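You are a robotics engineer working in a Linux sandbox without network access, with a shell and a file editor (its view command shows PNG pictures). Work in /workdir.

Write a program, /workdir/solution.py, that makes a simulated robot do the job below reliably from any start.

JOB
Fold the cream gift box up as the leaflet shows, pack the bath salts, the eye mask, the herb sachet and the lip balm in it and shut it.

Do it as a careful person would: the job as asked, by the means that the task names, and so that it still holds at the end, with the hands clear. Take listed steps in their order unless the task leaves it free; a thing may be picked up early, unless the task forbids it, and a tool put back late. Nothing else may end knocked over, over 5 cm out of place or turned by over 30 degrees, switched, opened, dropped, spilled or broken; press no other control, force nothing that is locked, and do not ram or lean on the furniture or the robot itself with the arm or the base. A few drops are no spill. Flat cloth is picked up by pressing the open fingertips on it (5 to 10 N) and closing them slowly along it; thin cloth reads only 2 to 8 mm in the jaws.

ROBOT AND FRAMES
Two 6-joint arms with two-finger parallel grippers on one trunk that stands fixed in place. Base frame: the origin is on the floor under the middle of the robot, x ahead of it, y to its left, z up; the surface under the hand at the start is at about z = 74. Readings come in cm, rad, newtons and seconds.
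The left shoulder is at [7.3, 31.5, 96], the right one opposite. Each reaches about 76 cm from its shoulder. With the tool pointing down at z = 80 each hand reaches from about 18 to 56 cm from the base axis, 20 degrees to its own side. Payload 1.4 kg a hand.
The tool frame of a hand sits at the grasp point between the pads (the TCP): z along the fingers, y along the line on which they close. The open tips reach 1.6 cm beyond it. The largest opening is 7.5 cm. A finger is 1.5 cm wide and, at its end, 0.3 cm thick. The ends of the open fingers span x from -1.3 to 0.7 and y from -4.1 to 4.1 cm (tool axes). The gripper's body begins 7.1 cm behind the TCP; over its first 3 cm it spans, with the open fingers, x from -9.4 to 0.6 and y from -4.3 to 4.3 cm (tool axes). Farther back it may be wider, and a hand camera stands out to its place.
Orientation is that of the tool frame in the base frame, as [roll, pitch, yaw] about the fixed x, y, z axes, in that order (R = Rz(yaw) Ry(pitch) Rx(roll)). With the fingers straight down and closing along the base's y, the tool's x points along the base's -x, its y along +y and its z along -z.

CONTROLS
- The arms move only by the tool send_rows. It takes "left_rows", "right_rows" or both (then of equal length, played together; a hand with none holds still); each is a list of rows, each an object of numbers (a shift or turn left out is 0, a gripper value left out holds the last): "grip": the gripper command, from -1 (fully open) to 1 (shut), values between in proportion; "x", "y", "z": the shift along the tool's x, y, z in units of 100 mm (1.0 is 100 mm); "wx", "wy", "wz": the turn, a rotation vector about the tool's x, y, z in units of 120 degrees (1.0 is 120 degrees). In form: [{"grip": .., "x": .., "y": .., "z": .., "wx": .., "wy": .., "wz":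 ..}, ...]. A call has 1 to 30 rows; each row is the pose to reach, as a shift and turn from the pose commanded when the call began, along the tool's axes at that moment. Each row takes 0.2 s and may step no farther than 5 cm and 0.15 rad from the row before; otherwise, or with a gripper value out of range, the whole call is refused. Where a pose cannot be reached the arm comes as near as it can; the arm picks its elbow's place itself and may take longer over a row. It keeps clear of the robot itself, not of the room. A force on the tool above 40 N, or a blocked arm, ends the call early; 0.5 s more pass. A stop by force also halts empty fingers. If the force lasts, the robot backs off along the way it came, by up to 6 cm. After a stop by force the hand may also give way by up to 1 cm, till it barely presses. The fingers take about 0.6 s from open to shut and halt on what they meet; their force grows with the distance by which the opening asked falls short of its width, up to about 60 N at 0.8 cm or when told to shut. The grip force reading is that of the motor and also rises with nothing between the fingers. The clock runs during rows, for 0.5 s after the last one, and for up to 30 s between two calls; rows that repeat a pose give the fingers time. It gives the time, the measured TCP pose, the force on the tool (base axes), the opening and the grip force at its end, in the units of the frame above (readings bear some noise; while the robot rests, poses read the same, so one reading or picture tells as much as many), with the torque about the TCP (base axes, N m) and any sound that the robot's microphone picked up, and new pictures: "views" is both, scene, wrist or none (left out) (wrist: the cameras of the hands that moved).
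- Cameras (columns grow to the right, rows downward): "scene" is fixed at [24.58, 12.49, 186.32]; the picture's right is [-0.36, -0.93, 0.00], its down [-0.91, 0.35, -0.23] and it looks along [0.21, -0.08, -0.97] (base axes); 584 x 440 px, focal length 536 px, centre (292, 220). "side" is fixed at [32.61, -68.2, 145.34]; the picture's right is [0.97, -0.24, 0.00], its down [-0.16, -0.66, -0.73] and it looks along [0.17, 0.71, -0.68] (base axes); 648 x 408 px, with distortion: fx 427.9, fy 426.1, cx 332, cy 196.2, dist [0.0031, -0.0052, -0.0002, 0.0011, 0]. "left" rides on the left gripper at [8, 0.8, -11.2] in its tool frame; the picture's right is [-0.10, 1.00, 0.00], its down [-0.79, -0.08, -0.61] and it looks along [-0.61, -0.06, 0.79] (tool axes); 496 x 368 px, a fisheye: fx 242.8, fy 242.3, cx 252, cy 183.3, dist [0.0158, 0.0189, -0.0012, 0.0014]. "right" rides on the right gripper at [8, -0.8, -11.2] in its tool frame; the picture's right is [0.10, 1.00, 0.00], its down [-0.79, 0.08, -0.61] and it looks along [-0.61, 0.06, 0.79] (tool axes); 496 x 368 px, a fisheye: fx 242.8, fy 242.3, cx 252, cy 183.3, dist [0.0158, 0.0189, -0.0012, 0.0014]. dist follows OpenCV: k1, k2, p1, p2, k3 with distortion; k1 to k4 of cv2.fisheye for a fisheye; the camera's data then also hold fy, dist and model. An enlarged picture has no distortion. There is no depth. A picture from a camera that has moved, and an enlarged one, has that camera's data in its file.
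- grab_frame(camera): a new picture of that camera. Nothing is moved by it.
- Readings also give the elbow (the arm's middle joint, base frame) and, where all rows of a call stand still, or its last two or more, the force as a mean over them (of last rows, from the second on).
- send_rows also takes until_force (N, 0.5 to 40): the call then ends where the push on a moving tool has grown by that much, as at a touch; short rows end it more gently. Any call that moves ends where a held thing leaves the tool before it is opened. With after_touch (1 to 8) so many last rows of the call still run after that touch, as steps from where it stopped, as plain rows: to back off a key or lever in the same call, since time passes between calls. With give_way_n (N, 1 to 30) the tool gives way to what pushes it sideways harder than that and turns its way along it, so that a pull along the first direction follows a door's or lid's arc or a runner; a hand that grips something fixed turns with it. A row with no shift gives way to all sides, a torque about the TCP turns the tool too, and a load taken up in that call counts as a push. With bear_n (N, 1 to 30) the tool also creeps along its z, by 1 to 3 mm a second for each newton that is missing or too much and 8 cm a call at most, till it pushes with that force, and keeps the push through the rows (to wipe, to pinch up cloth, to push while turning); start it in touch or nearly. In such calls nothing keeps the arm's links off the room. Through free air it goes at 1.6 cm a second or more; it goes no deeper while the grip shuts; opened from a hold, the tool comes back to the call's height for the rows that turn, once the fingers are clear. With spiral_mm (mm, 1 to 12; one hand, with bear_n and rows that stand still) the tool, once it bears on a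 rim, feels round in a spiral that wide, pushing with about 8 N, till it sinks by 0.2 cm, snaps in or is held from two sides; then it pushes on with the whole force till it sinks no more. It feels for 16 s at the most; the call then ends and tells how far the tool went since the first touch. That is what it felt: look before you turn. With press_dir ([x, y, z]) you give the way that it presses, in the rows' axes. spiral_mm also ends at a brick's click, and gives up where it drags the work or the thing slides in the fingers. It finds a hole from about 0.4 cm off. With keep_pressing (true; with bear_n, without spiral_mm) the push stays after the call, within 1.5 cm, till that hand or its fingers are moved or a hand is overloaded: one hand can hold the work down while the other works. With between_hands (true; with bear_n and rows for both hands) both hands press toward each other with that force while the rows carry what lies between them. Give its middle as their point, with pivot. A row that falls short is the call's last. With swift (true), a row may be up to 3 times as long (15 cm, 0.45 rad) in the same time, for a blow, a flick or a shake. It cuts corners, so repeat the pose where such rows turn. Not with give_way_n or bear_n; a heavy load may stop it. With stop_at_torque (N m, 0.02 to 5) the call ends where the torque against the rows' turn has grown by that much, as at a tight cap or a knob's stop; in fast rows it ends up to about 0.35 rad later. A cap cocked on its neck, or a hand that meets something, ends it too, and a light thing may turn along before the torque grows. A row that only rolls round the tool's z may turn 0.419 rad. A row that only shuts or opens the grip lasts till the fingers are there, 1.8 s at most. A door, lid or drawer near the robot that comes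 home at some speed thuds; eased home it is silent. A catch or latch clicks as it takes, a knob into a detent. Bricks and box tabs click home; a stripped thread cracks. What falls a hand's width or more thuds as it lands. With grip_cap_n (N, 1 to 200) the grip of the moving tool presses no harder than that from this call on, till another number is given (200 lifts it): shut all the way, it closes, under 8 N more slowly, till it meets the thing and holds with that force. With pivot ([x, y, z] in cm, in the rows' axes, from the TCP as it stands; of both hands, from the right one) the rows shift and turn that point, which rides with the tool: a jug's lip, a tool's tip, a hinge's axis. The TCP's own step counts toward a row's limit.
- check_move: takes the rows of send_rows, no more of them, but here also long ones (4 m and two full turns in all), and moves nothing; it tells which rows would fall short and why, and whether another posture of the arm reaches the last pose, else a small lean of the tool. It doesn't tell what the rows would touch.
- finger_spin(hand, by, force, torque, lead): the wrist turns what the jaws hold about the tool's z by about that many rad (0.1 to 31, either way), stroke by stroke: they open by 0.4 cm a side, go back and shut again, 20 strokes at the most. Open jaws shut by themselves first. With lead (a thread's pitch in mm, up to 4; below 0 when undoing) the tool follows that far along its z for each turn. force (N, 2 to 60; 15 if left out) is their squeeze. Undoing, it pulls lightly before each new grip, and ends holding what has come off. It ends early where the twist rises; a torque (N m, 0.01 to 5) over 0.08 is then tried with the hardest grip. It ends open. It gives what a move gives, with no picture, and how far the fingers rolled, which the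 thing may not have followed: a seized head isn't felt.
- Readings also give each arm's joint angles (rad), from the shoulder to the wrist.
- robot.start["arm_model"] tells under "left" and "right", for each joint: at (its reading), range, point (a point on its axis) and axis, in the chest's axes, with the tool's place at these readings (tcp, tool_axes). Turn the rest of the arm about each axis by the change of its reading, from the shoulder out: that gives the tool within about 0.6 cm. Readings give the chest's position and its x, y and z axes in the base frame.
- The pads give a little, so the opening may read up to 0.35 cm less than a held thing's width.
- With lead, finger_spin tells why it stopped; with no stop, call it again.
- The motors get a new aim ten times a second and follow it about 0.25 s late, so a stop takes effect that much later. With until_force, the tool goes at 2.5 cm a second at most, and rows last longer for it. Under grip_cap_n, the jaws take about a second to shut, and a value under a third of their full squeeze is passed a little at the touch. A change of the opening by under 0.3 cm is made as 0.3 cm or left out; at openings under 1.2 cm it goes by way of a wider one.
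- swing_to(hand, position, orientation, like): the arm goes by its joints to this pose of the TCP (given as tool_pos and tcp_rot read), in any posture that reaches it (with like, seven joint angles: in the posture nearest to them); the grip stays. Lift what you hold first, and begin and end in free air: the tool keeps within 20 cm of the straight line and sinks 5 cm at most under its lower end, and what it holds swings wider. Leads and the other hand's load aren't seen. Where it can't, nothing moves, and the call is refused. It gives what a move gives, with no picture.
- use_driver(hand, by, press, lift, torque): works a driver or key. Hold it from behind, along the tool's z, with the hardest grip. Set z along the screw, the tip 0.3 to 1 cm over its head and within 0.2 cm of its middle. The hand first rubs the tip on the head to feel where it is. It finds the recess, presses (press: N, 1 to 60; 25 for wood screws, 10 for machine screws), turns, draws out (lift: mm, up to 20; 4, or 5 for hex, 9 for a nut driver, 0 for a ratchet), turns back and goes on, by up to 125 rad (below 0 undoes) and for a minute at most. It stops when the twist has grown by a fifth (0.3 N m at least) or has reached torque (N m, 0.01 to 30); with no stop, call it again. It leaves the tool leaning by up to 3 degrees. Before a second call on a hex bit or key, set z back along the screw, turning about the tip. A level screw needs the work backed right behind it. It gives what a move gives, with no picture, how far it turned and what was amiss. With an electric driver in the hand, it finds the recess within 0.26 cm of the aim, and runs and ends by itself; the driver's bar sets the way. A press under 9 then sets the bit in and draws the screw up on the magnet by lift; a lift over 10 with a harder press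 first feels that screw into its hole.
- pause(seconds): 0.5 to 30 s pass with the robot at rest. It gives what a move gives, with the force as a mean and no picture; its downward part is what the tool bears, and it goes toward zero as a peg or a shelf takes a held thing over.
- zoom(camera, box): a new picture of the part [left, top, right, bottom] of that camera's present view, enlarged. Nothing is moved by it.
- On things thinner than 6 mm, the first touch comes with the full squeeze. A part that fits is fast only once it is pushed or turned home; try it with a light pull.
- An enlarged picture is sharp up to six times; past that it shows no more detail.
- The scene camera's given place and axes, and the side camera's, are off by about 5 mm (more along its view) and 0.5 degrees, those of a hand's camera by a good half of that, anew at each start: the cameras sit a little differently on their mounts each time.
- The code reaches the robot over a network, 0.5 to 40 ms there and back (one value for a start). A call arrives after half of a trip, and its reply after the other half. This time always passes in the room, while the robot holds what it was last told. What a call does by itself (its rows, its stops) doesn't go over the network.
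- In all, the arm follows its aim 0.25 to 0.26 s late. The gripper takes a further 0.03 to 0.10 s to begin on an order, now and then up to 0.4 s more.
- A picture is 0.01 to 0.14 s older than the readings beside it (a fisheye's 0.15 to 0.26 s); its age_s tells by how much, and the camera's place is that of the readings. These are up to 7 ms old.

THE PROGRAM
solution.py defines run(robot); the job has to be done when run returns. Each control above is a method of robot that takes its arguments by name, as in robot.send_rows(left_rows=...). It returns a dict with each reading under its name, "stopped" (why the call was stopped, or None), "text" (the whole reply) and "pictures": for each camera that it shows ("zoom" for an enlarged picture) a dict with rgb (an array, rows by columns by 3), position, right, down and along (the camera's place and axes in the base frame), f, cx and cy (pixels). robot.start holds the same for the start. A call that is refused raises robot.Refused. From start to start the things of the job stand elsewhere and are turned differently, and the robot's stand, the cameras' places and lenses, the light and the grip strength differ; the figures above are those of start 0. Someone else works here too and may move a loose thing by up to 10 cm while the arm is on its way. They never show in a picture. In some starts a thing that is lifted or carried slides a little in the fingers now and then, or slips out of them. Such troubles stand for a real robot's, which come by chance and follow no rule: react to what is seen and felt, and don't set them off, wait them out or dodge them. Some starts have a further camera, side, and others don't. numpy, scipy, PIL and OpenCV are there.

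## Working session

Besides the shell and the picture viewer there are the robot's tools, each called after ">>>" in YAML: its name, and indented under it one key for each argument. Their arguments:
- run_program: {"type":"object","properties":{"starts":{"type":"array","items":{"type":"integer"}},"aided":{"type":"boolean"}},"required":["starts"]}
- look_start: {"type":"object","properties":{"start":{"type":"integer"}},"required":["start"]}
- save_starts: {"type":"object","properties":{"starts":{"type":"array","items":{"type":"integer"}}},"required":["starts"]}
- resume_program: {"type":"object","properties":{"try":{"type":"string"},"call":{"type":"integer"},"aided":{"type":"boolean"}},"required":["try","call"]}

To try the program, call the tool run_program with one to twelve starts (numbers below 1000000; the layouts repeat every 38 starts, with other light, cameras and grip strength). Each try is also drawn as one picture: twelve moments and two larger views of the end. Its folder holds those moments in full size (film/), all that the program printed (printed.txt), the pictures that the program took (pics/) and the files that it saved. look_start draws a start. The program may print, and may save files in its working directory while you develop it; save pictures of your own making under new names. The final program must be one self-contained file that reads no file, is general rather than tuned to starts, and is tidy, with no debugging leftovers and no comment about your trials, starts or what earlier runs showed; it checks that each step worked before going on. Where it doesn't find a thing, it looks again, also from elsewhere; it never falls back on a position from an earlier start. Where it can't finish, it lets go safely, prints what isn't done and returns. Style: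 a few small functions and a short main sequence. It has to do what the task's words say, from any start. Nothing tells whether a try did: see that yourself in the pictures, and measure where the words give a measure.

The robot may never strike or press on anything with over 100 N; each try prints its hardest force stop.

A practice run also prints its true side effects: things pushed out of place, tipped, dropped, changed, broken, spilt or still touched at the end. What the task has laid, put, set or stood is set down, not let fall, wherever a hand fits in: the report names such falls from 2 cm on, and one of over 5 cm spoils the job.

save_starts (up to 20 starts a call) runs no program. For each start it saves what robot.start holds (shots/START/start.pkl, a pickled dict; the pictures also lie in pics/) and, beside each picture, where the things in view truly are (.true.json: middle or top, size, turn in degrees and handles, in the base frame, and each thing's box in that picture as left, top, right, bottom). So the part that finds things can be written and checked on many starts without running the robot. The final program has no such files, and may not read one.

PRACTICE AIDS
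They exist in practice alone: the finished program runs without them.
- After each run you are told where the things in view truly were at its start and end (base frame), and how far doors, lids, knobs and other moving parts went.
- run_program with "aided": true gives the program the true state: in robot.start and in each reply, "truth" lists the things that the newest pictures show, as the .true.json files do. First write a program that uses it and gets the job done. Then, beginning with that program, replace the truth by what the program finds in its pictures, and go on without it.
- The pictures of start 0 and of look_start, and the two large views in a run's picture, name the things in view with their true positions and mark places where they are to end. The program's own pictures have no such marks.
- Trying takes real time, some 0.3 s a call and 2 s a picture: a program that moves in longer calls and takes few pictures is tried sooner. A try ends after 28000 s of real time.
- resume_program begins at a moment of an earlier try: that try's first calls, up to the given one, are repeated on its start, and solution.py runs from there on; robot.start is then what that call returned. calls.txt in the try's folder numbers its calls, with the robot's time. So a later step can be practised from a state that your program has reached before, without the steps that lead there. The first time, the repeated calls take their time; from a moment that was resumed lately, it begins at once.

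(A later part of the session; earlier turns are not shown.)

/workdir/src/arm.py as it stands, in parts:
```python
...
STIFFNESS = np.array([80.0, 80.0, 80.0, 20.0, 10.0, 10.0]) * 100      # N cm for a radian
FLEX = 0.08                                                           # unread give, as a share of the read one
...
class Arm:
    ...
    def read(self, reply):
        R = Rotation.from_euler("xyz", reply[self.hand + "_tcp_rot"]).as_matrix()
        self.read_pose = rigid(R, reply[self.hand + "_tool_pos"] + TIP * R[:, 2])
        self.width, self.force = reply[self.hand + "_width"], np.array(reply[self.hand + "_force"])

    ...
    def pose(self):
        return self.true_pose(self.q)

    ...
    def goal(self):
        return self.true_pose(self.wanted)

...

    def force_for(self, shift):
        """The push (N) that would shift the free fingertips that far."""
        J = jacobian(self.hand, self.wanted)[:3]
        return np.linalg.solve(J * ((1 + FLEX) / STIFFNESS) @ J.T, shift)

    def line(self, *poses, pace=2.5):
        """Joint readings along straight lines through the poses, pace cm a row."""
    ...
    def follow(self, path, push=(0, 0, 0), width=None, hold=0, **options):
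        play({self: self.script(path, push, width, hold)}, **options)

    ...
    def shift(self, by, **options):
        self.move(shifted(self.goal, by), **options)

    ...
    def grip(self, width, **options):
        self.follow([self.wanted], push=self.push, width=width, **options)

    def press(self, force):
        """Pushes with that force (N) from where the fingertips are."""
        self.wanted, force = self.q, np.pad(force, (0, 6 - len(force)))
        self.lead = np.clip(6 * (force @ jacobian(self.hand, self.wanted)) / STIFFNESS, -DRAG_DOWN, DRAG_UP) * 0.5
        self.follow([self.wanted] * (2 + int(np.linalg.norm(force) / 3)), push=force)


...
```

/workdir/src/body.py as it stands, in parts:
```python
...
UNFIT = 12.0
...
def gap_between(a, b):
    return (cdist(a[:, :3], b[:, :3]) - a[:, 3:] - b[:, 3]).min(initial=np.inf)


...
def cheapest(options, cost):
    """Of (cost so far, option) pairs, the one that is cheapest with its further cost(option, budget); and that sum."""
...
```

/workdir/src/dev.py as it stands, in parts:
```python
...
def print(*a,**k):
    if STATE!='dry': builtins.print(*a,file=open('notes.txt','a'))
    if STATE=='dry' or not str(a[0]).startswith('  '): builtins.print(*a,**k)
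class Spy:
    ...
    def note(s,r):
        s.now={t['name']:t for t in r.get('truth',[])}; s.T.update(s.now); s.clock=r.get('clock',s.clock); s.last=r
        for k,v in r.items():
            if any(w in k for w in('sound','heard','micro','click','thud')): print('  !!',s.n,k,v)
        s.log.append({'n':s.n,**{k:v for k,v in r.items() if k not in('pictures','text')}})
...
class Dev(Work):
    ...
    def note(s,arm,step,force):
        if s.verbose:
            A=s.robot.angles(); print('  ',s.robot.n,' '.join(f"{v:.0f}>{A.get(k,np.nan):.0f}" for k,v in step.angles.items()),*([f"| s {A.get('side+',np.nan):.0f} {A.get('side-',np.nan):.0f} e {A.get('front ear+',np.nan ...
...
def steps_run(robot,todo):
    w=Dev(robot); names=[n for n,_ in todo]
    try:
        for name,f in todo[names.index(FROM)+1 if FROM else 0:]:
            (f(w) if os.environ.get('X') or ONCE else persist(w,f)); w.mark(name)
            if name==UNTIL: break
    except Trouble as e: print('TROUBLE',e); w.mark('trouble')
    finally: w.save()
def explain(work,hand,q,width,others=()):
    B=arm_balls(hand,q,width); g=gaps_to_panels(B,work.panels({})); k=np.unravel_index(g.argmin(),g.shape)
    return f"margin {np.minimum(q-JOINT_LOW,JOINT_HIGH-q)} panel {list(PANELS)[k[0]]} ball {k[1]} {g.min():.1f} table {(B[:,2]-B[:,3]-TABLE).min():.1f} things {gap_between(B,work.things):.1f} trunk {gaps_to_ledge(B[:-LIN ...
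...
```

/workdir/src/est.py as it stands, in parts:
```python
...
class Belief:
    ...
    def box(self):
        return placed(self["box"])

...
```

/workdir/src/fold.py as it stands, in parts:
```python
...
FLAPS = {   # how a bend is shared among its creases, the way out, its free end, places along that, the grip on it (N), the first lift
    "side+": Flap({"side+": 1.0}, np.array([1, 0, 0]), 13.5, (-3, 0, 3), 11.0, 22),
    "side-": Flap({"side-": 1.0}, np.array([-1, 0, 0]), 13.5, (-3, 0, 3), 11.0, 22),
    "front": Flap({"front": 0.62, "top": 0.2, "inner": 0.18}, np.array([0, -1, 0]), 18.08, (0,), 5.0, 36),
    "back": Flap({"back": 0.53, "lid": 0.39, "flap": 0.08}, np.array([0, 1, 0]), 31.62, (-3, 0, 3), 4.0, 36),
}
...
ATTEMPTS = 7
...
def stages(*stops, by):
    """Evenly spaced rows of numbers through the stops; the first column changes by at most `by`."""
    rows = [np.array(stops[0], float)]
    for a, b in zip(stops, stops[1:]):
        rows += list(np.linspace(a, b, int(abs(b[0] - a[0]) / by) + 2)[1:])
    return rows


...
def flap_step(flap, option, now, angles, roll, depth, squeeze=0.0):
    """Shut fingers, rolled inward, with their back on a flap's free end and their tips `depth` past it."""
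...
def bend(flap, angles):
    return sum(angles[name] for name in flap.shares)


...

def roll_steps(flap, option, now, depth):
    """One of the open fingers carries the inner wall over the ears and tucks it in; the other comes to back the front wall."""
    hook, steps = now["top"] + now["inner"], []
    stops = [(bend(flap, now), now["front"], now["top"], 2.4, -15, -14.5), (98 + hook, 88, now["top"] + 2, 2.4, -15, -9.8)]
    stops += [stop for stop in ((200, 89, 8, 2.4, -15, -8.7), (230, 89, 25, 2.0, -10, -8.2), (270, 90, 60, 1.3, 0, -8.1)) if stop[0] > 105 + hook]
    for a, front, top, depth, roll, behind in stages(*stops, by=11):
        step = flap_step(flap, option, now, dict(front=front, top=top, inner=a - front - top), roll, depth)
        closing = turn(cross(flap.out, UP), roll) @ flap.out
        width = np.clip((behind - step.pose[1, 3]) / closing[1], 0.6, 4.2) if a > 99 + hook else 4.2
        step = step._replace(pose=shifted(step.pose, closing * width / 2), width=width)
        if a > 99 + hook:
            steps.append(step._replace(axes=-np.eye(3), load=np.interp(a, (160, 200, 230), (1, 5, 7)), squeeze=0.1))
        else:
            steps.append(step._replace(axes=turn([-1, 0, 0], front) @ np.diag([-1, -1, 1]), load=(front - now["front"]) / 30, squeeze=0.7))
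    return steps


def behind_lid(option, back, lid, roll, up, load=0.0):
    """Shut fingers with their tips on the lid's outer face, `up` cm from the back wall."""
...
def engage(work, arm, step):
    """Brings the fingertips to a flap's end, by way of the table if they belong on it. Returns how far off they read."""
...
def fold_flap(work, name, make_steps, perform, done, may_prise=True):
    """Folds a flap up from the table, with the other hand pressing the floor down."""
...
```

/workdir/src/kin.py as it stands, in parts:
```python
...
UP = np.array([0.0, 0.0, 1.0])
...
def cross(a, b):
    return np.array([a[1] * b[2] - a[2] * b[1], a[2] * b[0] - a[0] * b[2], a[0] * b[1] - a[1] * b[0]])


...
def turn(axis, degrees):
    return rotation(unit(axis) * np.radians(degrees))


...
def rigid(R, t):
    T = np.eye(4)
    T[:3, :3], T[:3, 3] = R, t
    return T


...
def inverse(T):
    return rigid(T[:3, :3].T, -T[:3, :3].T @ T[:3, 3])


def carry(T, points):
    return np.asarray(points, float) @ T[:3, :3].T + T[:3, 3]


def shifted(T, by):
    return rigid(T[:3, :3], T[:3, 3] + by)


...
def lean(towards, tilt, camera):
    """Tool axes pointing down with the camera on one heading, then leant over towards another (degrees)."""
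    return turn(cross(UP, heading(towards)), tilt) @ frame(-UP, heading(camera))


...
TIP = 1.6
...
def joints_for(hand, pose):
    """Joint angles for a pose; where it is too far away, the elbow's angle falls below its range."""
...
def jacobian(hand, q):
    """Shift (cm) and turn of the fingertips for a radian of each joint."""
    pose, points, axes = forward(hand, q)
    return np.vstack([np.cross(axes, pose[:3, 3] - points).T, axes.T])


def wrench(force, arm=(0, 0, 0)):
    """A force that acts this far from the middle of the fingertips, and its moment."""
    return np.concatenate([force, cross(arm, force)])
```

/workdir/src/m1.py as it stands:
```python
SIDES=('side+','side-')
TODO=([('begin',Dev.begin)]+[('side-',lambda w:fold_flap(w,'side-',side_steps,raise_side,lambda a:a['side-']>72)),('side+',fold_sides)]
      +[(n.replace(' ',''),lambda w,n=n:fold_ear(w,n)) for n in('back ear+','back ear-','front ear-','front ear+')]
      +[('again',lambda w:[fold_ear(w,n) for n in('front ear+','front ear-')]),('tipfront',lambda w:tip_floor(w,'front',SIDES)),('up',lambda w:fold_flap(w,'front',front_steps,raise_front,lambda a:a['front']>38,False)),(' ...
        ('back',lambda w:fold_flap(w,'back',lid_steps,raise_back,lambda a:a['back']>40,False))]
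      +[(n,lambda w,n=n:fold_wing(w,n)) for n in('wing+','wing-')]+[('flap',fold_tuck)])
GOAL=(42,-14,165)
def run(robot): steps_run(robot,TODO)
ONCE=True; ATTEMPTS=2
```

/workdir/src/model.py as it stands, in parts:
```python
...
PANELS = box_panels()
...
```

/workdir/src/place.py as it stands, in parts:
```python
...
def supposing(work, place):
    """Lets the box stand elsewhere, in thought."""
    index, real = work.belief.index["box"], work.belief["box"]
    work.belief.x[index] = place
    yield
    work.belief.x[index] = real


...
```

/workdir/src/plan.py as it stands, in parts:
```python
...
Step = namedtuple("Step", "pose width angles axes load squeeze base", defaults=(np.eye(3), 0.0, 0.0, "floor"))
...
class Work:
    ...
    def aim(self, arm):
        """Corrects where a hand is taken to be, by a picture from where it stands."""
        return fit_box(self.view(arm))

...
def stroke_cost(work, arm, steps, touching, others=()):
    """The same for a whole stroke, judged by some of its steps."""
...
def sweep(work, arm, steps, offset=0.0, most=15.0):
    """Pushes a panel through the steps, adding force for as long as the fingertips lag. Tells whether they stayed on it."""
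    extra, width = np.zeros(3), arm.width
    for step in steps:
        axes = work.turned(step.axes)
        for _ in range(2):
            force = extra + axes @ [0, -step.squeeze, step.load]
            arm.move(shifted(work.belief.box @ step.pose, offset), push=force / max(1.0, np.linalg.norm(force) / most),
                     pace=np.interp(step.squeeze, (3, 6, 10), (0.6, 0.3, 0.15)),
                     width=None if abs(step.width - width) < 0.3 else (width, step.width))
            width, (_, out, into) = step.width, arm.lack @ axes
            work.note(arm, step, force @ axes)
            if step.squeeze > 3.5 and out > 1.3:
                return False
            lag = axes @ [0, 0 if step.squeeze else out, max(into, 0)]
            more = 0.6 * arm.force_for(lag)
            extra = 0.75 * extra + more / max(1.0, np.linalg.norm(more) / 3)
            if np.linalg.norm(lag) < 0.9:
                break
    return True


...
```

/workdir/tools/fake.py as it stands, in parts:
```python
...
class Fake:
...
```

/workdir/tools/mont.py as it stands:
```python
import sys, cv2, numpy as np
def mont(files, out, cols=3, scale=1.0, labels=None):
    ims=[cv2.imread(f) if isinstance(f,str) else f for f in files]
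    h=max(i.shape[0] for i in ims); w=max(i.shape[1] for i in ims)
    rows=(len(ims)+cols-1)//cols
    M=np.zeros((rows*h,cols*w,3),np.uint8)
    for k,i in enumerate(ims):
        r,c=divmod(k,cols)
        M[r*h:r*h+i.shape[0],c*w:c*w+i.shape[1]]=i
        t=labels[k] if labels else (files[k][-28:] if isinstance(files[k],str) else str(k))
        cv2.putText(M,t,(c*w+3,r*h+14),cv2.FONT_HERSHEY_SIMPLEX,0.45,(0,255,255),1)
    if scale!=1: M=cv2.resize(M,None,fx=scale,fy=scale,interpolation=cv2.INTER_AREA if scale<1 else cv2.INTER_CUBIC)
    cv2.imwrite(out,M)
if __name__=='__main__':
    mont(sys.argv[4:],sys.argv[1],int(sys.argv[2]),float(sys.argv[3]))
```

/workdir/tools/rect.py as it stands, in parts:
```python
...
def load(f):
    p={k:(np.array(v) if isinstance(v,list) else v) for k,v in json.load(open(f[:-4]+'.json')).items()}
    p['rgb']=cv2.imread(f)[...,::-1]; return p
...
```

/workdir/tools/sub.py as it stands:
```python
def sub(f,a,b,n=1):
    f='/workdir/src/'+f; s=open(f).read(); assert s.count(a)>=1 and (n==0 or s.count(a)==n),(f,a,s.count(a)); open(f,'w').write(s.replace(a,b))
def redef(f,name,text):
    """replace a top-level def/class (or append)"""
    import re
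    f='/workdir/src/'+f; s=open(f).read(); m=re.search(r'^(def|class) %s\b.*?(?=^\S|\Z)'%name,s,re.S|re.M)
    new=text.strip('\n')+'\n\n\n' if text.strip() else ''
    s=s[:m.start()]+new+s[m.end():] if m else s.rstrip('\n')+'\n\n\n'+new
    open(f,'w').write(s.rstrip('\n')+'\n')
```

>>> resume_program:
  try: "058_start37"
  call: 328
  aided: true

```text
start 37: the program crashed; ended at 644 s after 38 calls; force stops 0; side effects: gift box front is still touched; gift box inner is still touched; picture: runs/061_start37/film.png
truly, at the start (base frame, cm): cream gift box middle [34.3, -6.1, 74.1], turned 176.0 degrees; bath salts middle [38.8, 39.3, 76.2], turned -179.0 degrees; cream gift box inside top [34.3, -6.3, 74.3], turned 176.0 degrees; eye mask middle [38.2, 31.7, 76.1], turned 176.0 degrees; herb sachet middle [37.7, 16.5, 76.1], turned 175.0 degrees; lip balm middle [38.3, 24.1, 76.2], turned -178.0 degrees; gift board middle [38.4, 27.9, 74.6], turned 178.0 degrees; cream gift box right side middle [23.3, -5.3, 74.1], turned to 0.0 degrees (shut 90.0, open 0.0); cream gift box right front ear middle [24.0, 5.1, 74.1], turned to -0.0 degrees (shut 90.0, open 0.0); cream gift box front wall middle [35.1, 4.2, 74.1], turned to -0.0 degrees (shut 90.0, open 0.0); cream gift box right back ear middle [22.5, -15.6, 74.1], turned to 0.0 degrees (shut 90.0, open 0.0); cream gift box wall top middle [35.3, 7.0, 74.1], turned to -0.0 degrees (shut 90.0, open 0.0); cream gift box back wall middle [33.6, -16.5, 74.1], turned to -0.0 degrees (shut 90.0, open 0.0); cream gift box inner wall middle [35.5, 9.7, 74.1], turned to 0.0 degrees (shut 90.0, open 0.0); cream gift box left side middle [45.4, -6.9, 74.1], turned to 0.0 degrees (shut 90.0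, open 0.0); cream gift box left front ear middle [46.2, 3.6, 74.1], turned to -0.0 degrees (shut 90.0, open 0.0)
truly, at the end (base frame, cm): cream gift box middle [36.0, -13.3, 74.2], turned -156.0 degrees; bath salts middle [38.8, 39.3, 76.2], turned -179.0 degrees; cream gift box inside top [36.0, -13.5, 74.3], turned -156.0 degrees; eye mask middle [38.2, 31.7, 76.1], turned 176.0 degrees; herb sachet middle [37.7, 16.5, 76.1], turned 175.0 degrees; lip balm middle [38.3, 24.1, 76.2], turned -178.0 degrees; cream gift box inner wall middle [33.2, -7.0, 77.2], turned to 122.7 degrees (shut 90.0, open 0.0); cream gift box front wall middle [32.8, -6.1, 76.6], turned to 90.5 degrees (shut 90.0, open 0.0); cream gift box wall top middle [32.9, -6.3, 79.3], turned to 44.8 degrees (shut 90.0, open 0.0); cream gift box left front ear middle [38.3, -4.0, 76.7], turned to 89.9 degrees (shut 90.0, open 0.0); cream gift box right front ear middle [27.6, -8.7, 76.7], turned to 89.9 degrees (shut 90.0, open 0.0); cream gift box right back ear middle [33.6, -23.0, 76.7], turned to 83.2 degrees (shut 90.0, open 0.0); cream gift box back wall middle [40.1, -22.8, 74.2], turned to -0.0 degrees (shut 90.0, open 0.0); cream gift box left back ear middle [44.7, -18.2, 76.7], turned to 81.2 degrees (shut 90.0, open 0.0); cream gift box right side middle [27.9, -16.8, 76.6], turned to 87.4 degrees (shut 90.0, open 0.0); cream gift box left side middle [44.0, -9.8, 76.6], turned to 87.4 degrees (shut 90.0, open 0.0)
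truly, parts that move: cream gift box right side turns from 90 (shut) to 0 (open) degrees: 0 at the start, 0 to 87.4 on the way, 87.4 at the end; cream gift box right front ear turns from 90 (shut) to 0 (open) degrees: -0 at the start, -0 to 99.7 on the way, 89.9 at the end; cream gift box front wall turns from 90 (shut) to 0 (open) degrees: -0 at the start, -0 to 91.6 on the way, 90.5 at the end; cream gift box right back ear turns from 90 (shut) to 0 (open) degrees: 0 at the start, 0 to 83.2 on the way, 83.2 at the end; cream gift box wall top turns from 90 (shut) to 0 (open) degrees: -0 at the start, -0 to 44.8 on the way, 44.8 at the end; cream gift box back wall turns from 90 (shut) to 0 (open) degrees: -0 at the start, -0 to -0 on the way, -0 at the end; cream gift box inner wall turns from 90 (shut) to 0 (open) degrees: 0 at the start, 0 to 126.6 on the way, 122.7 at the end; cream gift box left side turns from 90 (shut) to 0 (open) degrees: 0 at the start, 0 to 87.4 on the way, 87.4 at the end
== roll call 364 t=642 real 62 box [36.0, -13.3, 74.1] -156.0 0 s+=87 fE+=90 f=90 bE+=83 top=44 inner=123 s-=87 fE-=90 wing+=1 bE-=81
ridge None inf
Traceback (most recent call last):
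  File "solution.py", line 1556, in run
    def run(robot): steps_run(robot,TODO)
                    ~~~~~~~~~^^^^^^^^^^^^
  File "solution.py", line 1494, in steps_run
    (f(w) if os.environ.get('X') or ONCE else persist(w,f)); w.mark(name)
     ~^^^
  File "solution.py", line 1538, in ridge
    step=ridge_steps(*best); pose=work.belief.box@step.pose
TypeError: <run_path>.ridge_steps() argument after * must be an iterable, not NoneType
```

```bash
cd /workdir && cat runs/061_start37/notes.txt | cut -c1-170 | head -40; cat tools/dry.py tools/fake.py tools/t6.py tools/why.py
```

```text
  plan 1.0 at [ 36.   -13.3  204.02] left (0, 1, 12) pin [-0.   2.5] [0.25 0.28 0.93] [ 0.7 -0.7 -0. ] 5.7s
  aim 0.51 [ 0.06 -0.06 -0.08]
   337 40>40 1>1 66>66 | s 82 79 e 87 84 w 4.22 [ -0.18 -14.88   5.25] lack [ 0.18 -0.02  0.03] F [-0.2  1.  -0. ]
   339 48>47 2>1 68>70 | s 82 79 e 87 84 w 4.22 [ -0.19 -13.12   5.76] lack [ 0.19  0.12 -0.04] F [-0.  -0.7  0.3]
   340 56>56 2>1 69>72 | s 82 79 e 87 84 w 4.22 [ -0.16 -12.16   6.08] lack [ 0.16  0.11 -0.05] F [-0.  -0.6  0.6]
   341 64>64 2>2 70>73 | s 82 79 e 87 84 w 4.18 [ -0.14 -11.22   6.28] lack [ 0.14  0.14 -0.09] F [-0.  -0.6  0.9]
   342 72>72 3>2 72>74 | s 82 79 e 87 85 w 4.18 [ -0.15 -10.29   6.3 ] lack [ 0.15  0.19 -0.09] F [-0.  -0.7  1.2]
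   343 80>79 3>3 73>76 | s 82 78 e 87 87 w 4.18 [-0.16 -8.97  6.4 ] lack [ 0.16 -0.17 -0.32] F [ 0.  -0.8  1.6]
   344 88>81 3>4 74>82 | s 82 78 e 88 87 w 4.18 [-0.11 -7.84  6.25] lack [ 0.11 -0.37 -0.42] F [ 0.  -0.8  1.8]
   345 88>76 4>5 82>93 | s 82 78 e 87 87 w 3.59 [-0.1  -7.72  5.93] lack [ 0.1  -0.07 -0.34] F [ 0.  -0.3  2.5]
   346 88>83 6>5 89>94 | s 82 80 e 88 96 w 3.59 [-0.1  -6.94  5.6 ] lack [ 0.1  -0.69 -0.31] F [ 0.1 -0.8  4.3]
   347 89>89 7>5 96>94 | s 82 82 e 89 104 w 3.63 [-0.12 -6.37  5.26] lack [ 0.12 -1.11 -0.26] F [ 0.2 -1.1  5.9]
   348 89>92 8>4 103>96 | s 81 83 e 99 107 w 3.03 [-0.21 -6.24  5.26] lack [ 0.21 -1.11 -0.55] F [ 0.2 -1.3  7.1]
   349 89>92 14>4 107>97 | s 82 83 e 100 108 w 2.92 [-0.09 -6.29  5.28] lack [ 0.09 -0.96 -0.93] F [ 0.4 -1.9  8.9]
   350 89>92 14>4 107>97 | s 82 83 e 100 107 w 2.92 [-0.08 -6.28  5.28] lack [ 0.08 -0.97 -0.93] F [ 0.6 -2.9 10.7]
   351 89>92 19>5 112>97 | s 82 84 e 100 108 w 2.92 [-0.05 -6.27  5.29] lack [ 0.05 -0.91 -1.33] F [ 0.7 -3.6 12.8]
   352 89>92 19>5 112>97 | s 82 84 e 99 107 w 2.92 [-0.05 -6.28  5.29] lack [ 0.05 -0.91 -1.33] F [ 0.9 -4.1 13.8]
   353 89>91 25>4 116>100 | s 82 85 e 98 106 w 2.85 [-0.07 -6.31  5.29] lack [ 0.07 -0.85 -1.7 ] F [ 1.  -4.4 15.3]
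   354 89>91 25>4 116>102 | s 83 85 e 98 106 w 2.81 [-0.05 -6.33  5.26] lack [ 0.05 -0.84 -1.68] F [ 1.  -4.7 15.9]
   355 89>91 34>5 117>102 | s 83 86 e 98 106 w 2.81 [-0.05 -6.37  5.21] lack [ 0.05 -0.86 -2.05] F [ 1.1 -4.8 16.3]
   356 89>91 34>5 117>103 | s 83 86 e 97 105 w 2.77 [-0.07 -6.38  5.2 ] lack [ 0.07 -0.85 -2.03] F [ 1.1 -4.9 16.7]
   357 90>91 42>6 118>103 | s 84 87 e 97 105 w 2.77 [-0.04 -6.36  5.16] lack [ 0.04 -0.98 -2.39] F [ 1.1 -4.9 17. ]
   358 90>91 42>6 118>104 | s 84 87 e 97 104 w 2.77 [-0.05 -6.37  5.12] lack [ 0.05 -0.98 -2.34] F [ 1.1 -4.9 17.3]
   359 90>90 51>27 119>127 | s 86 86 e 90 90 w 2.33 [-0.11 -6.68  2.43] lack [ 0.11 -0.84 -0.02] F [ 1.2 -4.9 17.4]
   360 90>90 60>36 120>125 | s 87 87 e 90 90 w 1.96 [-0.07 -6.86  2.11] lack [ 0.07 -0.87  0.01] F [ 0.9 -3.7 14.9]
   362 90>90 60>44 120>123 | s 87 87 e 90 90 w 1.63 [-0.08 -7.15  1.92] lack [0.01 0.29 0.19] F [0. 0. 0.]
== roll call 364 t=642 real 62 box [36.0, -13.3, 74.1] -156.0 0 s+=87 fE+=90 f=90 bE+=83 top=44 inner=123 s-=87 fE-=90 wing+=1 bE-=81
ridge None inf
import os,sys,json,pickle,glob
sys.path.insert(0,'/workdir/tools')
from fake import Fake
from mont import mont
for _f in os.environ.get('MODS','kin model cam est arm body plan fold place').split()+['dev']:
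    exec(compile(open(f'/workdir/src/{_f}.py').read(),f'/workdir/src/{_f}.py','exec'),globals())
STATE='dry'
Arm.q=property(lambda s: s.wanted if hasattr(s,'wanted') else joints_for(s.hand,s.read_pose))
"""dry run of solution.py with an ideal robot: fake.py START"""
import sys,json,pickle,numpy as np,copy
from scipy.spatial.transform import Rotation as Ro
class Fake:
    Refused=RuntimeError
    def __init__(s,start):
        s.start=pickle.load(open(f'/workdir/shots/{start}/start.pkl','rb')); s.truth=json.load(open(f'/workdir/shots/{start}/pics/000_scene.true.json'))['things']
        s.start['truth']=s.truth; s.st={k:v for k,v in s.start.items() if k not in('pictures','text')}
    def send_rows(s,**kw):
        n=0
        for h in('left','right'):
            if h+'_rows' in kw:
                n=len(kw[h+'_rows']); assert n<=30
                r=kw[h+'_rows'][-1]; R=Ro.from_euler('xyz',s.st[h+'_tcp_rot'])
                s.st[h+'_tool_pos']=np.array(s.st[h+'_tool_pos'])+R.apply([r['x']*10,r['y']*10,r['z']*10])
                s.st[h+'_tcp_rot']=(R*Ro.from_rotvec(np.radians(120)*np.array([r['wx'],r['wy'],r['wz']]))).as_euler('xyz')
                if 'grip' in r: s.st[h+'_width']=(1-r['grip'])*3.75
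        s.st['clock']+=.2*n+.5
        return dict(s.st,stopped=None)
    def pause(s,seconds): s.st['clock']+=seconds; return dict(s.st,stopped=None)
    def grab_frame(s,camera): return dict(s.start)
    def zoom(s,camera,box): return dict(s.st,pictures={'zoom':s.start['pictures'][camera]})
"""t6.py START... : dry run of the whole job with an ideal robot and ideal outcomes"""
exec(open('/workdir/tools/dry.py').read())
exec(open('/workdir/src/m1.py').read())
from multiprocessing import Pool
import io,contextlib
def wrap(f,result):
    def g(work,arm,*a):
        f(work,arm,*a)
        for k,v in result(a[-1]).items(): work.belief.assume(k,v,1)
    return g
crept=lambda steps:{k:max(0,rest_after(v)) for k,v in steps[-1].angles.items()}
prise,raise_side,raise_back=(wrap(f,crept) for f in(prise,raise_side,raise_back))
twist=wrap(twist,lambda s:s[-1].angles if s[0].base=='floor' else {s[0].base:17}); roll_over=wrap(roll_over,lambda s:{**s[-1].angles,'front ear+':90,'front ear-':90,'side+':88,'side-':88})
def one(s):
  with contextlib.redirect_stdout(io.StringIO()) as o:
    w=Dev(Fake(int(s))); w.verbose=False; w.dry=True; w.look=lambda arm=None:None; w.sync(); w.true_board(); w.edge=true_edge(w.robot.start); t=time.time()
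    print('START',s,w.belief['box'][[0,1,3]]*[1,1,57.3],'edge',w.edge)
    for a in w.arms: park(w,a)
    for n,f in TODO[1:]:
        try: print(n); f(w)
        except Trouble as e: print('TROUBLE',n,e); break
    print('END',w.robot.n,round(w.robot.clock),round(time.time()-t))
  L=o.getvalue().split('\n')
  return '\n'.join(L) if os.environ.get('V') else ' '.join(l if l[:3] in('STA','TRO','END') else L[k-1:][0][:0]+'\n     '+next(x for x in L[k::-1] if x[:1]!=' ')+l for k,l in enumerate(L) if l[:3] in('STA','TRO','END') or 'slid' in l)
if __name__=='__main__':
    for r in Pool(2).imap(one,sys.argv[1:]): print(r,flush=True)
"""why.py RUN [last n]: the last calls of a run with my model's gaps"""
exec(open('/workdir/tools/dry.py').read())
d=pickle.load(open(sorted(glob.glob('/workdir/runs/%03d_*'%int(sys.argv[1].split(':')[0])+''.join(sys.argv[1].split(':')[1:])))[0]+'/log.pkl','rb'))
L=[l for l in d['log'] if 'left_tool_pos' in l][-int((sys.argv+[3])[2]):]
for l in L:
    print(l['n'],l.get('stopped'),[v for k,v in l.items() if 'reach' in k]); B={}
    for h in SIDE:
        R=Rotation.from_euler('xyz',l[h+'_tcp_rot']).as_matrix(); T=rigid(R,l[h+'_tool_pos']+TIP*R[:,2]); q=joints_for(h,T)
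        J=[j for j in d['joints'] if j[1]==h and j[0]<=l['n']]; aim=J[-1][4] if J else q; B[h]=np.vstack([arm_balls(h,q,0),arm_balls(h,aim,0)]); g=gaps_to_ledge(B[h],1,TRUNK_FRONT,TRUNK_TOP)
        print('  ',h,T[:3,3],'z',R[:,2],'x',R[:,0],'q',q,'F',l[h+'_force'],f'trunk {g.min():.1f} ball {g.argmin()}')
    print('   arms',round(gap_between(*B.values()),1))
```

```bash
cd /workdir && export OMP_NUM_THREADS=1 OPENBLAS_NUM_THREADS=1 && cat > tools/at.py <<'EOF'
"""at(run, mark): a dry Work in the state of a mark"""
exec(open('/workdir/tools/dry.py').read())
def at(run,mark,start=''):
    d=sorted(glob.glob('/workdir/runs/%03d_start%s*'%(run,start)))[0]; m=pickle.load(open(d+'/log.pkl','rb'))['marks'][mark]
    w=Dev(Fake(int(d.split('start')[1]))); w.verbose=False; w.dry=True; w.look=lambda arm=None:None
    w.belief.x,w.belief.P,w.things,w.robot.T=m['x'],m['P'],m['things'],m['T']; w.__dict__.update(m['more'])
    for a,v in zip(w.arms,m['arms']):
        a.__dict__.update(v); R=a.aim[:3,:3]; w.robot.r.st[a.hand+'_tool_pos']=a.aim[:3,3]-TIP*R[:,2]; w.robot.r.st[a.hand+'_tcp_rot']=Rotation.from_matrix(R).as_euler('xyz'); w.robot.r.st[a.hand+'_width']=a.width
    w.holder=next((a for a in w.arms if a.hand==m['holder']),None); return w
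EOF
cat > /tmp/a.py <<'EOF'
exec(open('/workdir/tools/at.py').read())
w=at(58,'crease'); L,Rr=w.arms; flap=FLAPS['front']
def ridge(spot,way,tilt,cam):
    R=lean(way,tilt,way+cam)
    return Step(rigid(R,np.array([spot,-7.4,5.5])),0.0,dict(front=90,top=60,inner=120),-np.eye(3),18.0)
for yaw in (204,175,150):
  with supposing(w,[37,-13,74,np.radians(yaw)]):
    print('yaw',yaw); res=[]
    for o in product((-5.5,5.5),(1,-1),(-24,-12,0,12,24)):
        steps=roll_steps(flap,o,w.belief.angles,1.3); c,room=stroke_cost(w,L,steps[::-4],flap.shares)
        if c>UNFIT: continue
        b,cb=cheapest([((t/50)**2,(-np.sign(o[0])*sp,wy,t,cm)) for sp,wy,t,cm in product((7,5),range(0,360,30),(0,15,30,40),(0,90,-90,180))],lambda q,_:stroke_cost(w,Rr,[ridge(*q)],PANELS,room[:1])[0])
        print('  ',o,round(c,1),b,round(cb,1))
EOF
python3 /tmp/a.py
```

```text
yaw 204
yaw 175
yaw 150
```

```bash
cd /workdir && export OMP_NUM_THREADS=1 OPENBLAS_NUM_THREADS=1 && sed -i "s/steps\[::-4\],flap.shares)/steps[::-4],[*flap.shares,'front ear+','front ear-'])/" /tmp/a.py && python3 /tmp/a.py
```

```text
yaw 204
   (-5.5, 1, 12) 1.0 None inf
   (-5.5, 1, 24) 0.0 None inf
   (-5.5, -1, 0) 0.7 None inf
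   (-5.5, -1, 12) 0.0 None inf
   (-5.5, -1, 24) 0.5 None inf
   (5.5, 1, -24) 0.5 None inf
   (5.5, 1, -12) 0.0 None inf
   (5.5, 1, 0) 0.0 None inf
   (5.5, 1, 12) 0.5 None inf
   (5.5, -1, -24) 0.0 None inf
   (5.5, -1, -12) 0.0 None inf
   (5.5, -1, 0) 0.6 None inf
yaw 175
   (-5.5, -1, -12) 0.8 None inf
   (-5.5, -1, 0) 0.0 None inf
   (-5.5, -1, 12) 0.1 None inf
   (5.5, -1, -24) 0.0 None inf
   (5.5, -1, -12) 0.1 None inf
yaw 150
   (-5.5, -1, -24) 0.0 None inf
   (-5.5, -1, -12) 0.0 None inf
   (-5.5, -1, 0) 0.0 None inf
   (5.5, -1, -24) 0.0 None inf
```

```bash
cd /workdir && export OMP_NUM_THREADS=1 OPENBLAS_NUM_THREADS=1 && cat > /tmp/b.py <<'EOF'
exec(open('/workdir/tools/at.py').read())
w=at(58,'crease'); L,Rr=w.arms; flap=FLAPS['front']
def ridge(spot,way,tilt,cam):
    R=lean(way,tilt,way+cam)
    return Step(rigid(R,np.array([spot,-7.4,5.5])),0.0,dict(front=90,top=60,inner=120),-np.eye(3),18.0)
for q in product((-7,),range(0,360,60),(15,30),(0,180)):
    s=ridge(*q); print(q,stroke_cost(w,Rr,[s],PANELS)[0],explain(w,'right',joints_for('right',w.belief.box@s.pose),0))
EOF
python3 /tmp/b.py
```

```text
(-7, 0, 15, 0) 0.0 margin [2.35 1.42 1.3  0.94 1.47 1.82] panel front ear- ball 0 1.3 table 6.6 things 16.3 trunk 11.3 other []
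(-7, 0, 15, 180) inf margin [ 2.29  1.62  0.95  1.18  1.46 -0.78] panel front ear- ball 17 0.9 table 6.2 things 16.9 trunk 11.6 other []
(-7, 0, 30, 0) 0.0 margin [2.32 1.59 1.05 1.38 1.4  1.81] panel front ear- ball 0 1.0 table 6.4 things 16.8 trunk 8.4 other []
(-7, 0, 30, 180) inf margin [ 2.25  1.66  0.68  1.41  1.36 -0.77] panel inner ball 36 -0.0 table 5.7 things 17.0 trunk 9.7 other []
(-7, 60, 15, 0) 0.0 margin [2.36 1.4  1.26 0.85 1.35 1.27] panel inner ball 5 1.1 table 6.6 things 14.9 trunk 19.1 other []
(-7, 60, 15, 180) inf margin [ 2.53  1.52  1.13  1.01  1.32 -0.12] panel front ear- ball 15 1.4 table 6.2 things 17.2 trunk 18.0 other []
(-7, 60, 30, 0) 0.0 margin [2.45 1.52 1.19 1.15 1.13 1.23] panel front ear- ball 0 1.4 table 6.4 things 16.7 trunk 18.8 other []
(-7, 60, 30, 180) inf margin [ 2.62  1.52  0.96  1.3   1.08 -0.08] panel front ear- ball 15 1.5 table 5.7 things 17.6 trunk 17.8 other []
(-7, 120, 15, 0) 0.09932995665124938 margin [2.36 1.31 1.11 0.53 1.28 0.19] panel inner ball 20 0.9 table 6.6 things 16.2 trunk 16.9 other []
(-7, 120, 15, 180) 0.0 margin [2.54 1.14 0.9  0.44 1.3  0.97] panel front ear- ball 15 1.6 table 6.2 things 17.0 trunk 19.4 other []
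(-7, 120, 30, 0) inf margin [2.47 1.2  0.94 0.33 1.06 0.04] panel front ear- ball 15 1.5 table 6.4 things 16.7 trunk 19.1 other []
(-7, 120, 30, 180) 0.01204218511506476 margin [2.62 0.95 0.65 0.22 1.09 1.09] panel side- ball 2 1.2 table 5.7 things 17.1 trunk 22.8 other []
(-7, 180, 15, 0) inf margin [ 2.35  1.25  1.    0.31  1.47 -0.84] panel front ear- ball 15 1.5 table 6.6 things 16.5 trunk 16.5 other []
(-7, 180, 15, 180) inf margin [ 2.39  0.64 -0.08 -0.17  1.48  1.86] panel side- ball 17 1.4 table 6.2 things 13.6 trunk 19.0 other []
(-7, 180, 30, 0) inf margin [ 2.38  0.9   0.4  -0.2   1.43 -0.89] panel front ear- ball 15 1.4 table 6.4 things 15.7 trunk 19.0 other []
(-7, 180, 30, 180) inf margin [ 2.41  0.55 -0.54 -0.8   1.44  1.89] panel inner ball 2 8.8 table 15.7 things 20.8 trunk 17.6 other []
(-7, 240, 15, 0) inf margin [ 2.34  1.27  1.04  0.39  1.35 -0.31] panel front ear- ball 15 1.4 table 6.6 things 12.5 trunk 19.1 other []
(-7, 240, 15, 180) 0.1379495839775336 margin [2.22 0.93 0.5  0.16 1.38 1.41] panel inner ball 5 -0.3 table 6.2 things 9.3 trunk 19.6 other []
(-7, 240, 30, 0) inf margin [ 2.27  1.03  0.64  0.01  1.2  -0.44] panel inner ball 18 1.1 table 6.4 things 8.4 trunk 19.5 other []
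(-7, 240, 30, 180) inf margin [ 2.17  0.56 -0.27 -0.46  1.24  1.5 ] panel inner ball 5 1.7 table 9.5 things 10.9 trunk 18.5 other []
(-7, 300, 15, 0) 0.0 margin [2.34 1.36 1.2  0.71 1.28 0.76] panel front ear- ball 15 1.3 table 6.6 things 15.4 trunk 12.5 other []
(-7, 300, 15, 180) 0.0 margin [2.14 1.35 1.29 0.75 1.27 0.42] panel inner ball 20 -0.5 table 6.2 things 11.9 trunk 12.1 other []
(-7, 300, 30, 0) 0.0 margin [2.23 1.39 1.28 0.78 1.02 0.66] panel inner ball 6 1.0 table 6.4 things 12.4 trunk 9.9 other []
(-7, 300, 30, 180) 0.0 margin [2.04 1.29 1.3  0.8  1.01 0.53] panel inner ball 8 -0.6 table 5.7 things 9.5 trunk 10.8 other []
```

```bash
cd /workdir && export OMP_NUM_THREADS=1 OPENBLAS_NUM_THREADS=1 && cat > /tmp/a.py <<'EOF'
exec(open('/workdir/tools/at.py').read())
w=at(58,'crease'); L,Rr=w.arms; flap=FLAPS['front']
def ridge(spot,way,tilt,cam):
    R=lean(way,tilt,way+cam)
    return Step(rigid(R,np.array([spot,-7.4,5.5])),0.0,dict(front=90,top=60,inner=120),-np.eye(3),18.0)
for yaw in (204,175,150):
  with supposing(w,[37,-13,74,np.radians(yaw)]):
    print('yaw',yaw); Bs=[]
    for q in product((7,-7),range(0,360,30),(15,30,40),(0,90,-90,180)):
        c,room=stroke_cost(w,Rr,[ridge(*q)],PANELS)
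        if c<2: Bs.append((q,room[0]))
    for o in product((-5.5,0,5.5),(1,-1),(-24,-12,0,12,24)):
        steps=roll_steps(flap,o,w.belief.angles,1.3); c,room=stroke_cost(w,L,steps[::-4],[*flap.shares,'front ear+','front ear-'])
        if c>UNFIT: continue
        g=[gap_between(room[0],b) for _,b in Bs]
        print('  ',o,round(c,1),Bs[np.argmax(g)][0],round(max(g),1),sum(np.array(g)>2))
EOF
python3 /tmp/a.py
```

```text
yaw 204
   (-5.5, 1, 12) 1.0 (-7, 90, 40, -90) 0.2 0
   (-5.5, 1, 24) 0.0 (-7, 90, 30, 180) -1.1 0
   (-5.5, -1, 0) 0.7 (-7, 120, 30, 180) -0.8 0
   (-5.5, -1, 12) 0.0 (7, 120, 40, 180) -1.6 0
   (-5.5, -1, 24) 0.5 (7, 90, 40, -90) -1.8 0
   (0, 1, -12) 0.1 (-7, 90, 40, -90) 1.3 0
   (0, 1, 0) 0.0 (-7, 90, 40, -90) -1.1 0
   (0, 1, 12) 0.0 (7, 90, 40, 180) -0.6 0
   (0, 1, 24) 0.4 (7, 90, 40, 180) 0.3 0
   (0, -1, -24) 4.9 (-7, 90, 40, -90) -1.4 0
   (0, -1, -12) 0.0 (7, 90, 30, 180) -1.0 0
   (0, -1, 0) 0.0 (7, 90, 15, 180) -2.1 0
   (0, -1, 12) 0.0 (7, 90, 30, 180) -0.7 0
   (5.5, 1, -24) 0.5 (-7, 90, 40, -90) -1.1 0
   (5.5, 1, -12) 0.0 (-7, 90, 15, 180) -1.2 0
   (5.5, 1, 0) 0.0 (7, 90, 40, 180) 0.3 0
   (5.5, 1, 12) 0.5 (7, 60, 40, 0) 2.6 2
   (5.5, -1, -24) 0.0 (7, 90, 40, 180) 0.3 0
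   (5.5, -1, -12) 0.0 (7, 90, 30, 180) -0.0 0
   (5.5, -1, 0) 0.6 (7, 90, 40, 180) 1.4 0
yaw 175
   (-5.5, -1, -12) 0.8 (-7, 120, 40, -90) 2.2 1
   (-5.5, -1, 0) 0.0 (-7, 120, 40, -90) 0.7 0
   (-5.5, -1, 12) 0.1 (-7, 120, 40, -90) -1.6 0
   (0, -1, -24) 0.0 (-7, 120, 40, -90) 1.4 0
   (0, -1, -12) 0.0 (-7, 90, 40, -90) -0.4 0
   (0, -1, 0) 0.1 (7, 30, 15, -90) -1.6 0
   (5.5, -1, -24) 0.0 (7, 120, 40, 180) -1.3 0
   (5.5, -1, -12) 0.1 (7, 120, 40, 180) -0.7 0
yaw 150
   (-5.5, -1, -24) 0.0 (-7, 120, 40, -90) 7.2 8
   (-5.5, -1, -12) 0.0 (-7, 120, 40, -90) 4.5 3
   (-5.5, -1, 0) 0.0 (-7, 120, 40, -90) 1.1 0
   (0, -1, -24) 0.0 (-7, 120, 40, -90) 2.4 1
   (0, -1, -12) 0.0 (-7, 120, 40, -90) 0.1 0
   (5.5, -1, -24) 0.0 (7, 60, 30, -90) -1.8 0
```

```bash
cd /workdir && export OMP_NUM_THREADS=1 OPENBLAS_NUM_THREADS=1 && sed -i "s/sum(np.array(g)>2))/sum(np.array(g)>2),who(room[0],Bs[np.argmax(g)][1]))/; s/^for yaw in/def who(a,b):\n    D=cdist(a[:,:3],b[:,:3])-a[:,3:]-b[:,3]; i,j=np.unravel_index(D.argmin(),D.shape); n=len(a)\/\/2; I=inverse(w.belief.box); return divmod(int(i),n),divmod(int(j),n),carry(I,a[i,:3]).round(),carry(I,b[j,:3]).round(),round(D[:n,:n].min(),1)\nfor yaw in/" /tmp/a.py && python3 /tmp/a.py | sed 's/array//g; s/np.float64//g' | head -32
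```

```text
yaw 204
   (-5.5, 1, 12) 1.0 (-7, 90, 40, -90) 0.2 0 ((1, 46), (0, 44), ([ 7., -3., 18.]), ([ 2.,  1., 16.]), (0.6))
   (-5.5, 1, 24) 0.0 (-7, 90, 30, 180) -1.1 0 ((0, 43), (1, 44), ([-5., -8., 12.]), ([-4., -9., 13.]), (0.3))
   (-5.5, -1, 0) 0.7 (-7, 120, 30, 180) -0.8 0 ((0, 46), (1, 50), ([ 0., -3., 20.]), ([-1.,  3., 28.]), (1.5))
   (-5.5, -1, 12) 0.0 (7, 120, 40, 180) -1.6 0 ((0, 43), (1, 44), ([ 8., -8., 16.]), ([ 8., -6., 16.]), (-1.2))
   (-5.5, -1, 24) 0.5 (7, 90, 40, -90) -1.8 0 ((0, 30), (1, 38), ([ 0., -5., 11.]), ([ 1., -3., 11.]), (-1.4))
   (0, 1, -12) 0.1 (-7, 90, 40, -90) 1.3 0 ((0, 46), (0, 44), ([ 8., -3., 19.]), ([ 2.,  1., 16.]), (1.3))
   (0, 1, 0) 0.0 (-7, 90, 40, -90) -1.1 0 ((1, 46), (0, 44), ([ 5., -3., 18.]), ([ 2.,  1., 16.]), (-0.4))
   (0, 1, 12) 0.0 (7, 90, 40, 180) -0.6 0 ((1, 14), (0, 18), ([ 7., -7.,  8.]), ([ 8., -5.,  8.]), (0.6))
   (0, 1, 24) 0.4 (7, 90, 40, 180) 0.3 0 ((1, 14), (0, 3), ([ 5., -7.,  9.]), ([ 7., -5.,  8.]), (1.6))
   (0, -1, -24) 4.9 (-7, 90, 40, -90) -1.4 0 ((1, 46), (0, 44), ([ 4., -3., 18.]), ([ 2.,  1., 16.]), (-0.2))
   (0, -1, -12) 0.0 (7, 90, 30, 180) -1.0 0 ((0, 44), (1, 44), ([11., -8., 14.]), ([ 9., -9., 16.]), (0.7))
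   (0, -1, 0) 0.0 (7, 90, 15, 180) -2.1 0 ((0, 44), (1, 42), ([ 9., -8., 16.]), ([ 9., -7., 15.]), (0.1))
   (0, -1, 12) 0.0 (7, 90, 30, 180) -0.7 0 ((1, 44), (1, 44), ([ 7., -7., 14.]), ([ 9., -9., 16.]), (0.2))
   (5.5, 1, -24) 0.5 (-7, 90, 40, -90) -1.1 0 ((0, 46), (0, 44), ([ 5., -3., 17.]), ([ 2.,  1., 16.]), (-1.1))
   (5.5, 1, -12) 0.0 (-7, 90, 15, 180) -1.2 0 ((1, 42), (1, 42), ([-4., -8., 13.]), ([-4., -7., 13.]), (0.2))
   (5.5, 1, 0) 0.0 (7, 90, 40, 180) 0.3 0 ((1, 38), (0, 6), ([ 3., -5., 10.]), ([ 6., -4.,  9.]), (1.5))
   (5.5, 1, 12) 0.5 (7, 60, 40, 0) 2.6 2 ((1, 37), (0, 24), ([ 1., -8., 11.]), ([ 6., -7., 12.]), (2.9))
   (5.5, -1, -24) 0.0 (7, 90, 40, 180) 0.3 0 ((1, 44), (0, 18), ([ 9., -8.,  9.]), ([ 8., -5.,  8.]), (1.1))
   (5.5, -1, -12) 0.0 (7, 90, 30, 180) -0.0 0 ((0, 44), (1, 44), ([ 6., -8., 14.]), ([ 9., -9., 16.]), (1.5))
   (5.5, -1, 0) 0.6 (7, 90, 40, 180) 1.4 0 ((1, 44), (1, 44), ([ 4., -7., 13.]), ([ 9., -7., 16.]), (3.0))
yaw 175
   (-5.5, -1, -12) 0.8 (-7, 120, 40, -90) 2.2 1 ((0, 46), (1, 50), ([ 2., -4., 22.]), ([-4.,  5., 28.]), (4.9))
   (-5.5, -1, 0) 0.0 (-7, 120, 40, -90) 0.7 0 ((0, 46), (1, 49), ([-2., -4., 20.]), ([-8.,  3., 26.]), (3.0))
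   (-5.5, -1, 12) 0.1 (-7, 120, 40, -90) -1.6 0 ((1, 46), (0, 32), ([-5., -3., 16.]), ([-10.,  -4.,  15.]), (-1.3))
   (0, -1, -24) 0.0 (-7, 120, 40, -90) 1.4 0 ((0, 46), (1, 50), ([ 0., -4., 22.]), ([-4.,  5., 28.]), (2.4))
   (0, -1, -12) 0.0 (-7, 90, 40, -90) -0.4 0 ((0, 29), (0, 6), ([-7., -6., 11.]), ([-7., -5., 10.]), (-0.4))
   (0, -1, 0) 0.1 (7, 30, 15, -90) -1.6 0 ((1, 48), (0, 46), ([ -0., -10.,  27.]), ([ 5., -5., 24.]), (-1.5))
   (5.5, -1, -24) 0.0 (7, 120, 40, 180) -1.3 0 ((1, 46), (0, 46), ([-5., -4., 19.]), ([-5.,  4., 16.]), (0.7))
   (5.5, -1, -12) 0.1 (7, 120, 40, 180) -0.7 0 ((1, 46), (0, 46), ([-9., -4., 18.]), ([-5.,  4., 16.]), (1.7))
yaw 150
   (-5.5, -1, -24) 0.0 (-7, 120, 40, -90) 7.2 8 ((1, 46), (0, 44), ([ 5., -5., 20.]), ([-4.,  4., 16.]), (7.5))
```

```bash
cd /workdir && export OMP_NUM_THREADS=1 OPENBLAS_NUM_THREADS=1 && cat > /tmp/ed.py <<'EOF'
import sys; sys.path.insert(0,'/workdir/tools')
from sub import *
sub('plan.py','''            more = 0.6 * arm.force_for(lag)
            extra = 0.75 * extra + more / max(1.0, np.linalg.norm(more) / 3)
''','''            extra = 0.75 * extra + 2.5 * lag / max(1.0, np.linalg.norm(lag) / 1.2)
''')
sub('arm.py','''    def force_for(self, shift):
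        """The push (N) that would shift the free fingertips that far."""
        J = jacobian(self.hand, self.wanted)[:3]
        return np.linalg.solve(J * ((1 + FLEX) / STIFFNESS) @ J.T, shift)

''','')
redef('fold.py','roll_steps','''
def roll_steps(flap, option, now, depth):
    """One of the open fingers carries the inner wall over the ears and tucks it in; the other comes to back the front wall."""
    hook, steps = now["top"] + now["inner"], []
    stops = [(bend(flap, now), now["front"], now["top"], 2.2, -15, -14.5), (86 + hook, 78, now["top"] + 2, 2.2, -22, -10.2)]
    stops += [stop for stop in ((166, 82, 3, 2.1, -28, -8.8), (177, 89, 4, 2.0, -24, -8.2), (200, 89, 8, 2.0, -15, -8.2),
                                (230, 89, 25, 1.8, -10, -8.2), (270, 90, 60, 1.8, 0, -8.1)) if stop[0] > 90 + hook]
    for a, front, top, depth, roll, behind in stages(*stops, by=11):
        step = flap_step(flap, option, now, dict(front=front, top=top, inner=a - front - top), roll, depth)
        closing = turn(cross(flap.out, UP), roll) @ flap.out
        width = np.clip((behind - step.pose[1, 3]) / closing[1], 1.3, 4.2) if a > 87 + hook else 4.2
        step = step._replace(pose=shifted(step.pose, closing * width / 2), width=width)
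        if a > 178:
            steps.append(step._replace(axes=-np.eye(3), load=np.interp(a, (160, 200, 230), (1, 5, 7))))
        else:
            steps.append(step._replace(axes=turn([-1, 0, 0], front) @ np.diag([-1, -1, 1]), load=(front - now["front"]) / 30, squeeze=0.7))
    return steps
''')
EOF
python3 /tmp/ed.py; grep -n force_for src/*.py; cat > src/e44.py <<'EOF'
def flap_options(flap): return [(0,(6,1,-30)),(0,(-6,-1,30))]
FLAPS['front'].shares.update({})
_sh=share_out
def share_out(w,o,k,t,s): return _sh(w,o,k,[*t,'front ear+','front ear-'],s)
def roll_over(work, arm, steps):
    offset = engage(work, arm, steps[0])
    arm.follow([arm.wanted], grip_cap_n=13)
    sweep(work, arm, steps[1:], offset)
    arm.shift(-0.8*UP,pace=.3,push=-3*UP)
    arm.grip(0, hold=3, grip_cap_n=8)
    work.note(arm, steps[-1], np.zeros(3))
    rail=arm.goal[:3,:3]@[-8.3,0,-9.8]
    for force in (6,12,16,20,24):
        arm.press(wrench(-force*UP,rail)) if force<13 else arm.follow([arm.wanted]*3,push=wrench(-force*UP,rail))
        work.note(arm,steps[-1],arm.force); print('    rail',carry(inverse(work.belief.box)@arm.pose,[-8.3,0,-9.8]))
    print(work.robot.last['text'][:100])
    arm.follow([arm.wanted] * 4)
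    arm.grip(3.0, grip_cap_n=200, hold=1)
    work.note(arm, steps[-1], np.zeros(3))
    arm.shift(9 * UP, width=(3.0, 6.8))

def roll1(work):
    with suppress(Trouble):
        fold_flap(work,'front',roll_steps,roll_over,lambda a:a['front']+a['top']+a['inner']>255,False)
TODO=[('crease',None),('roll',roll1)]
def run(robot): steps_run(robot,TODO)
ONCE=True; ATTEMPTS=1
EOF
cat > /tmp/a.py <<'EOF'
exec(open('/workdir/tools/at.py').read()); exec(open('/workdir/src/e44.py').read())
w=at(58,'crease'); Dev.verbose=True;w.verbose=True; w.robot.r.st['text']='x'
fold_flap(w,'front',roll_steps,roll_over,lambda a:False,False)
EOF
python3 /tmp/a.py 2>&1 | cut -c1-150| tail -50
```

```text
Traceback (most recent call last):
  File "/tmp/a.py", line 3, in <module>
    fold_flap(w,'front',roll_steps,roll_over,lambda a:False,False)
    ~~~~~~~~~^^^^^^^^^^^^^^^^^^^^^^^^^^^^^^^^^^^^^^^^^^^^^^^^^^^^^
  File "/workdir/src/fold.py", line 209, in fold_flap
    arm, option, pin = with_room(work, FOR_WALLS, plan)
                       ~~~~~~~~~^^^^^^^^^^^^^^^^^^^^^^^
  File "/workdir/src/place.py", line 119, in with_room
    raise Trouble("the hands find no room for it")
Trouble: the hands find no room for it
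```

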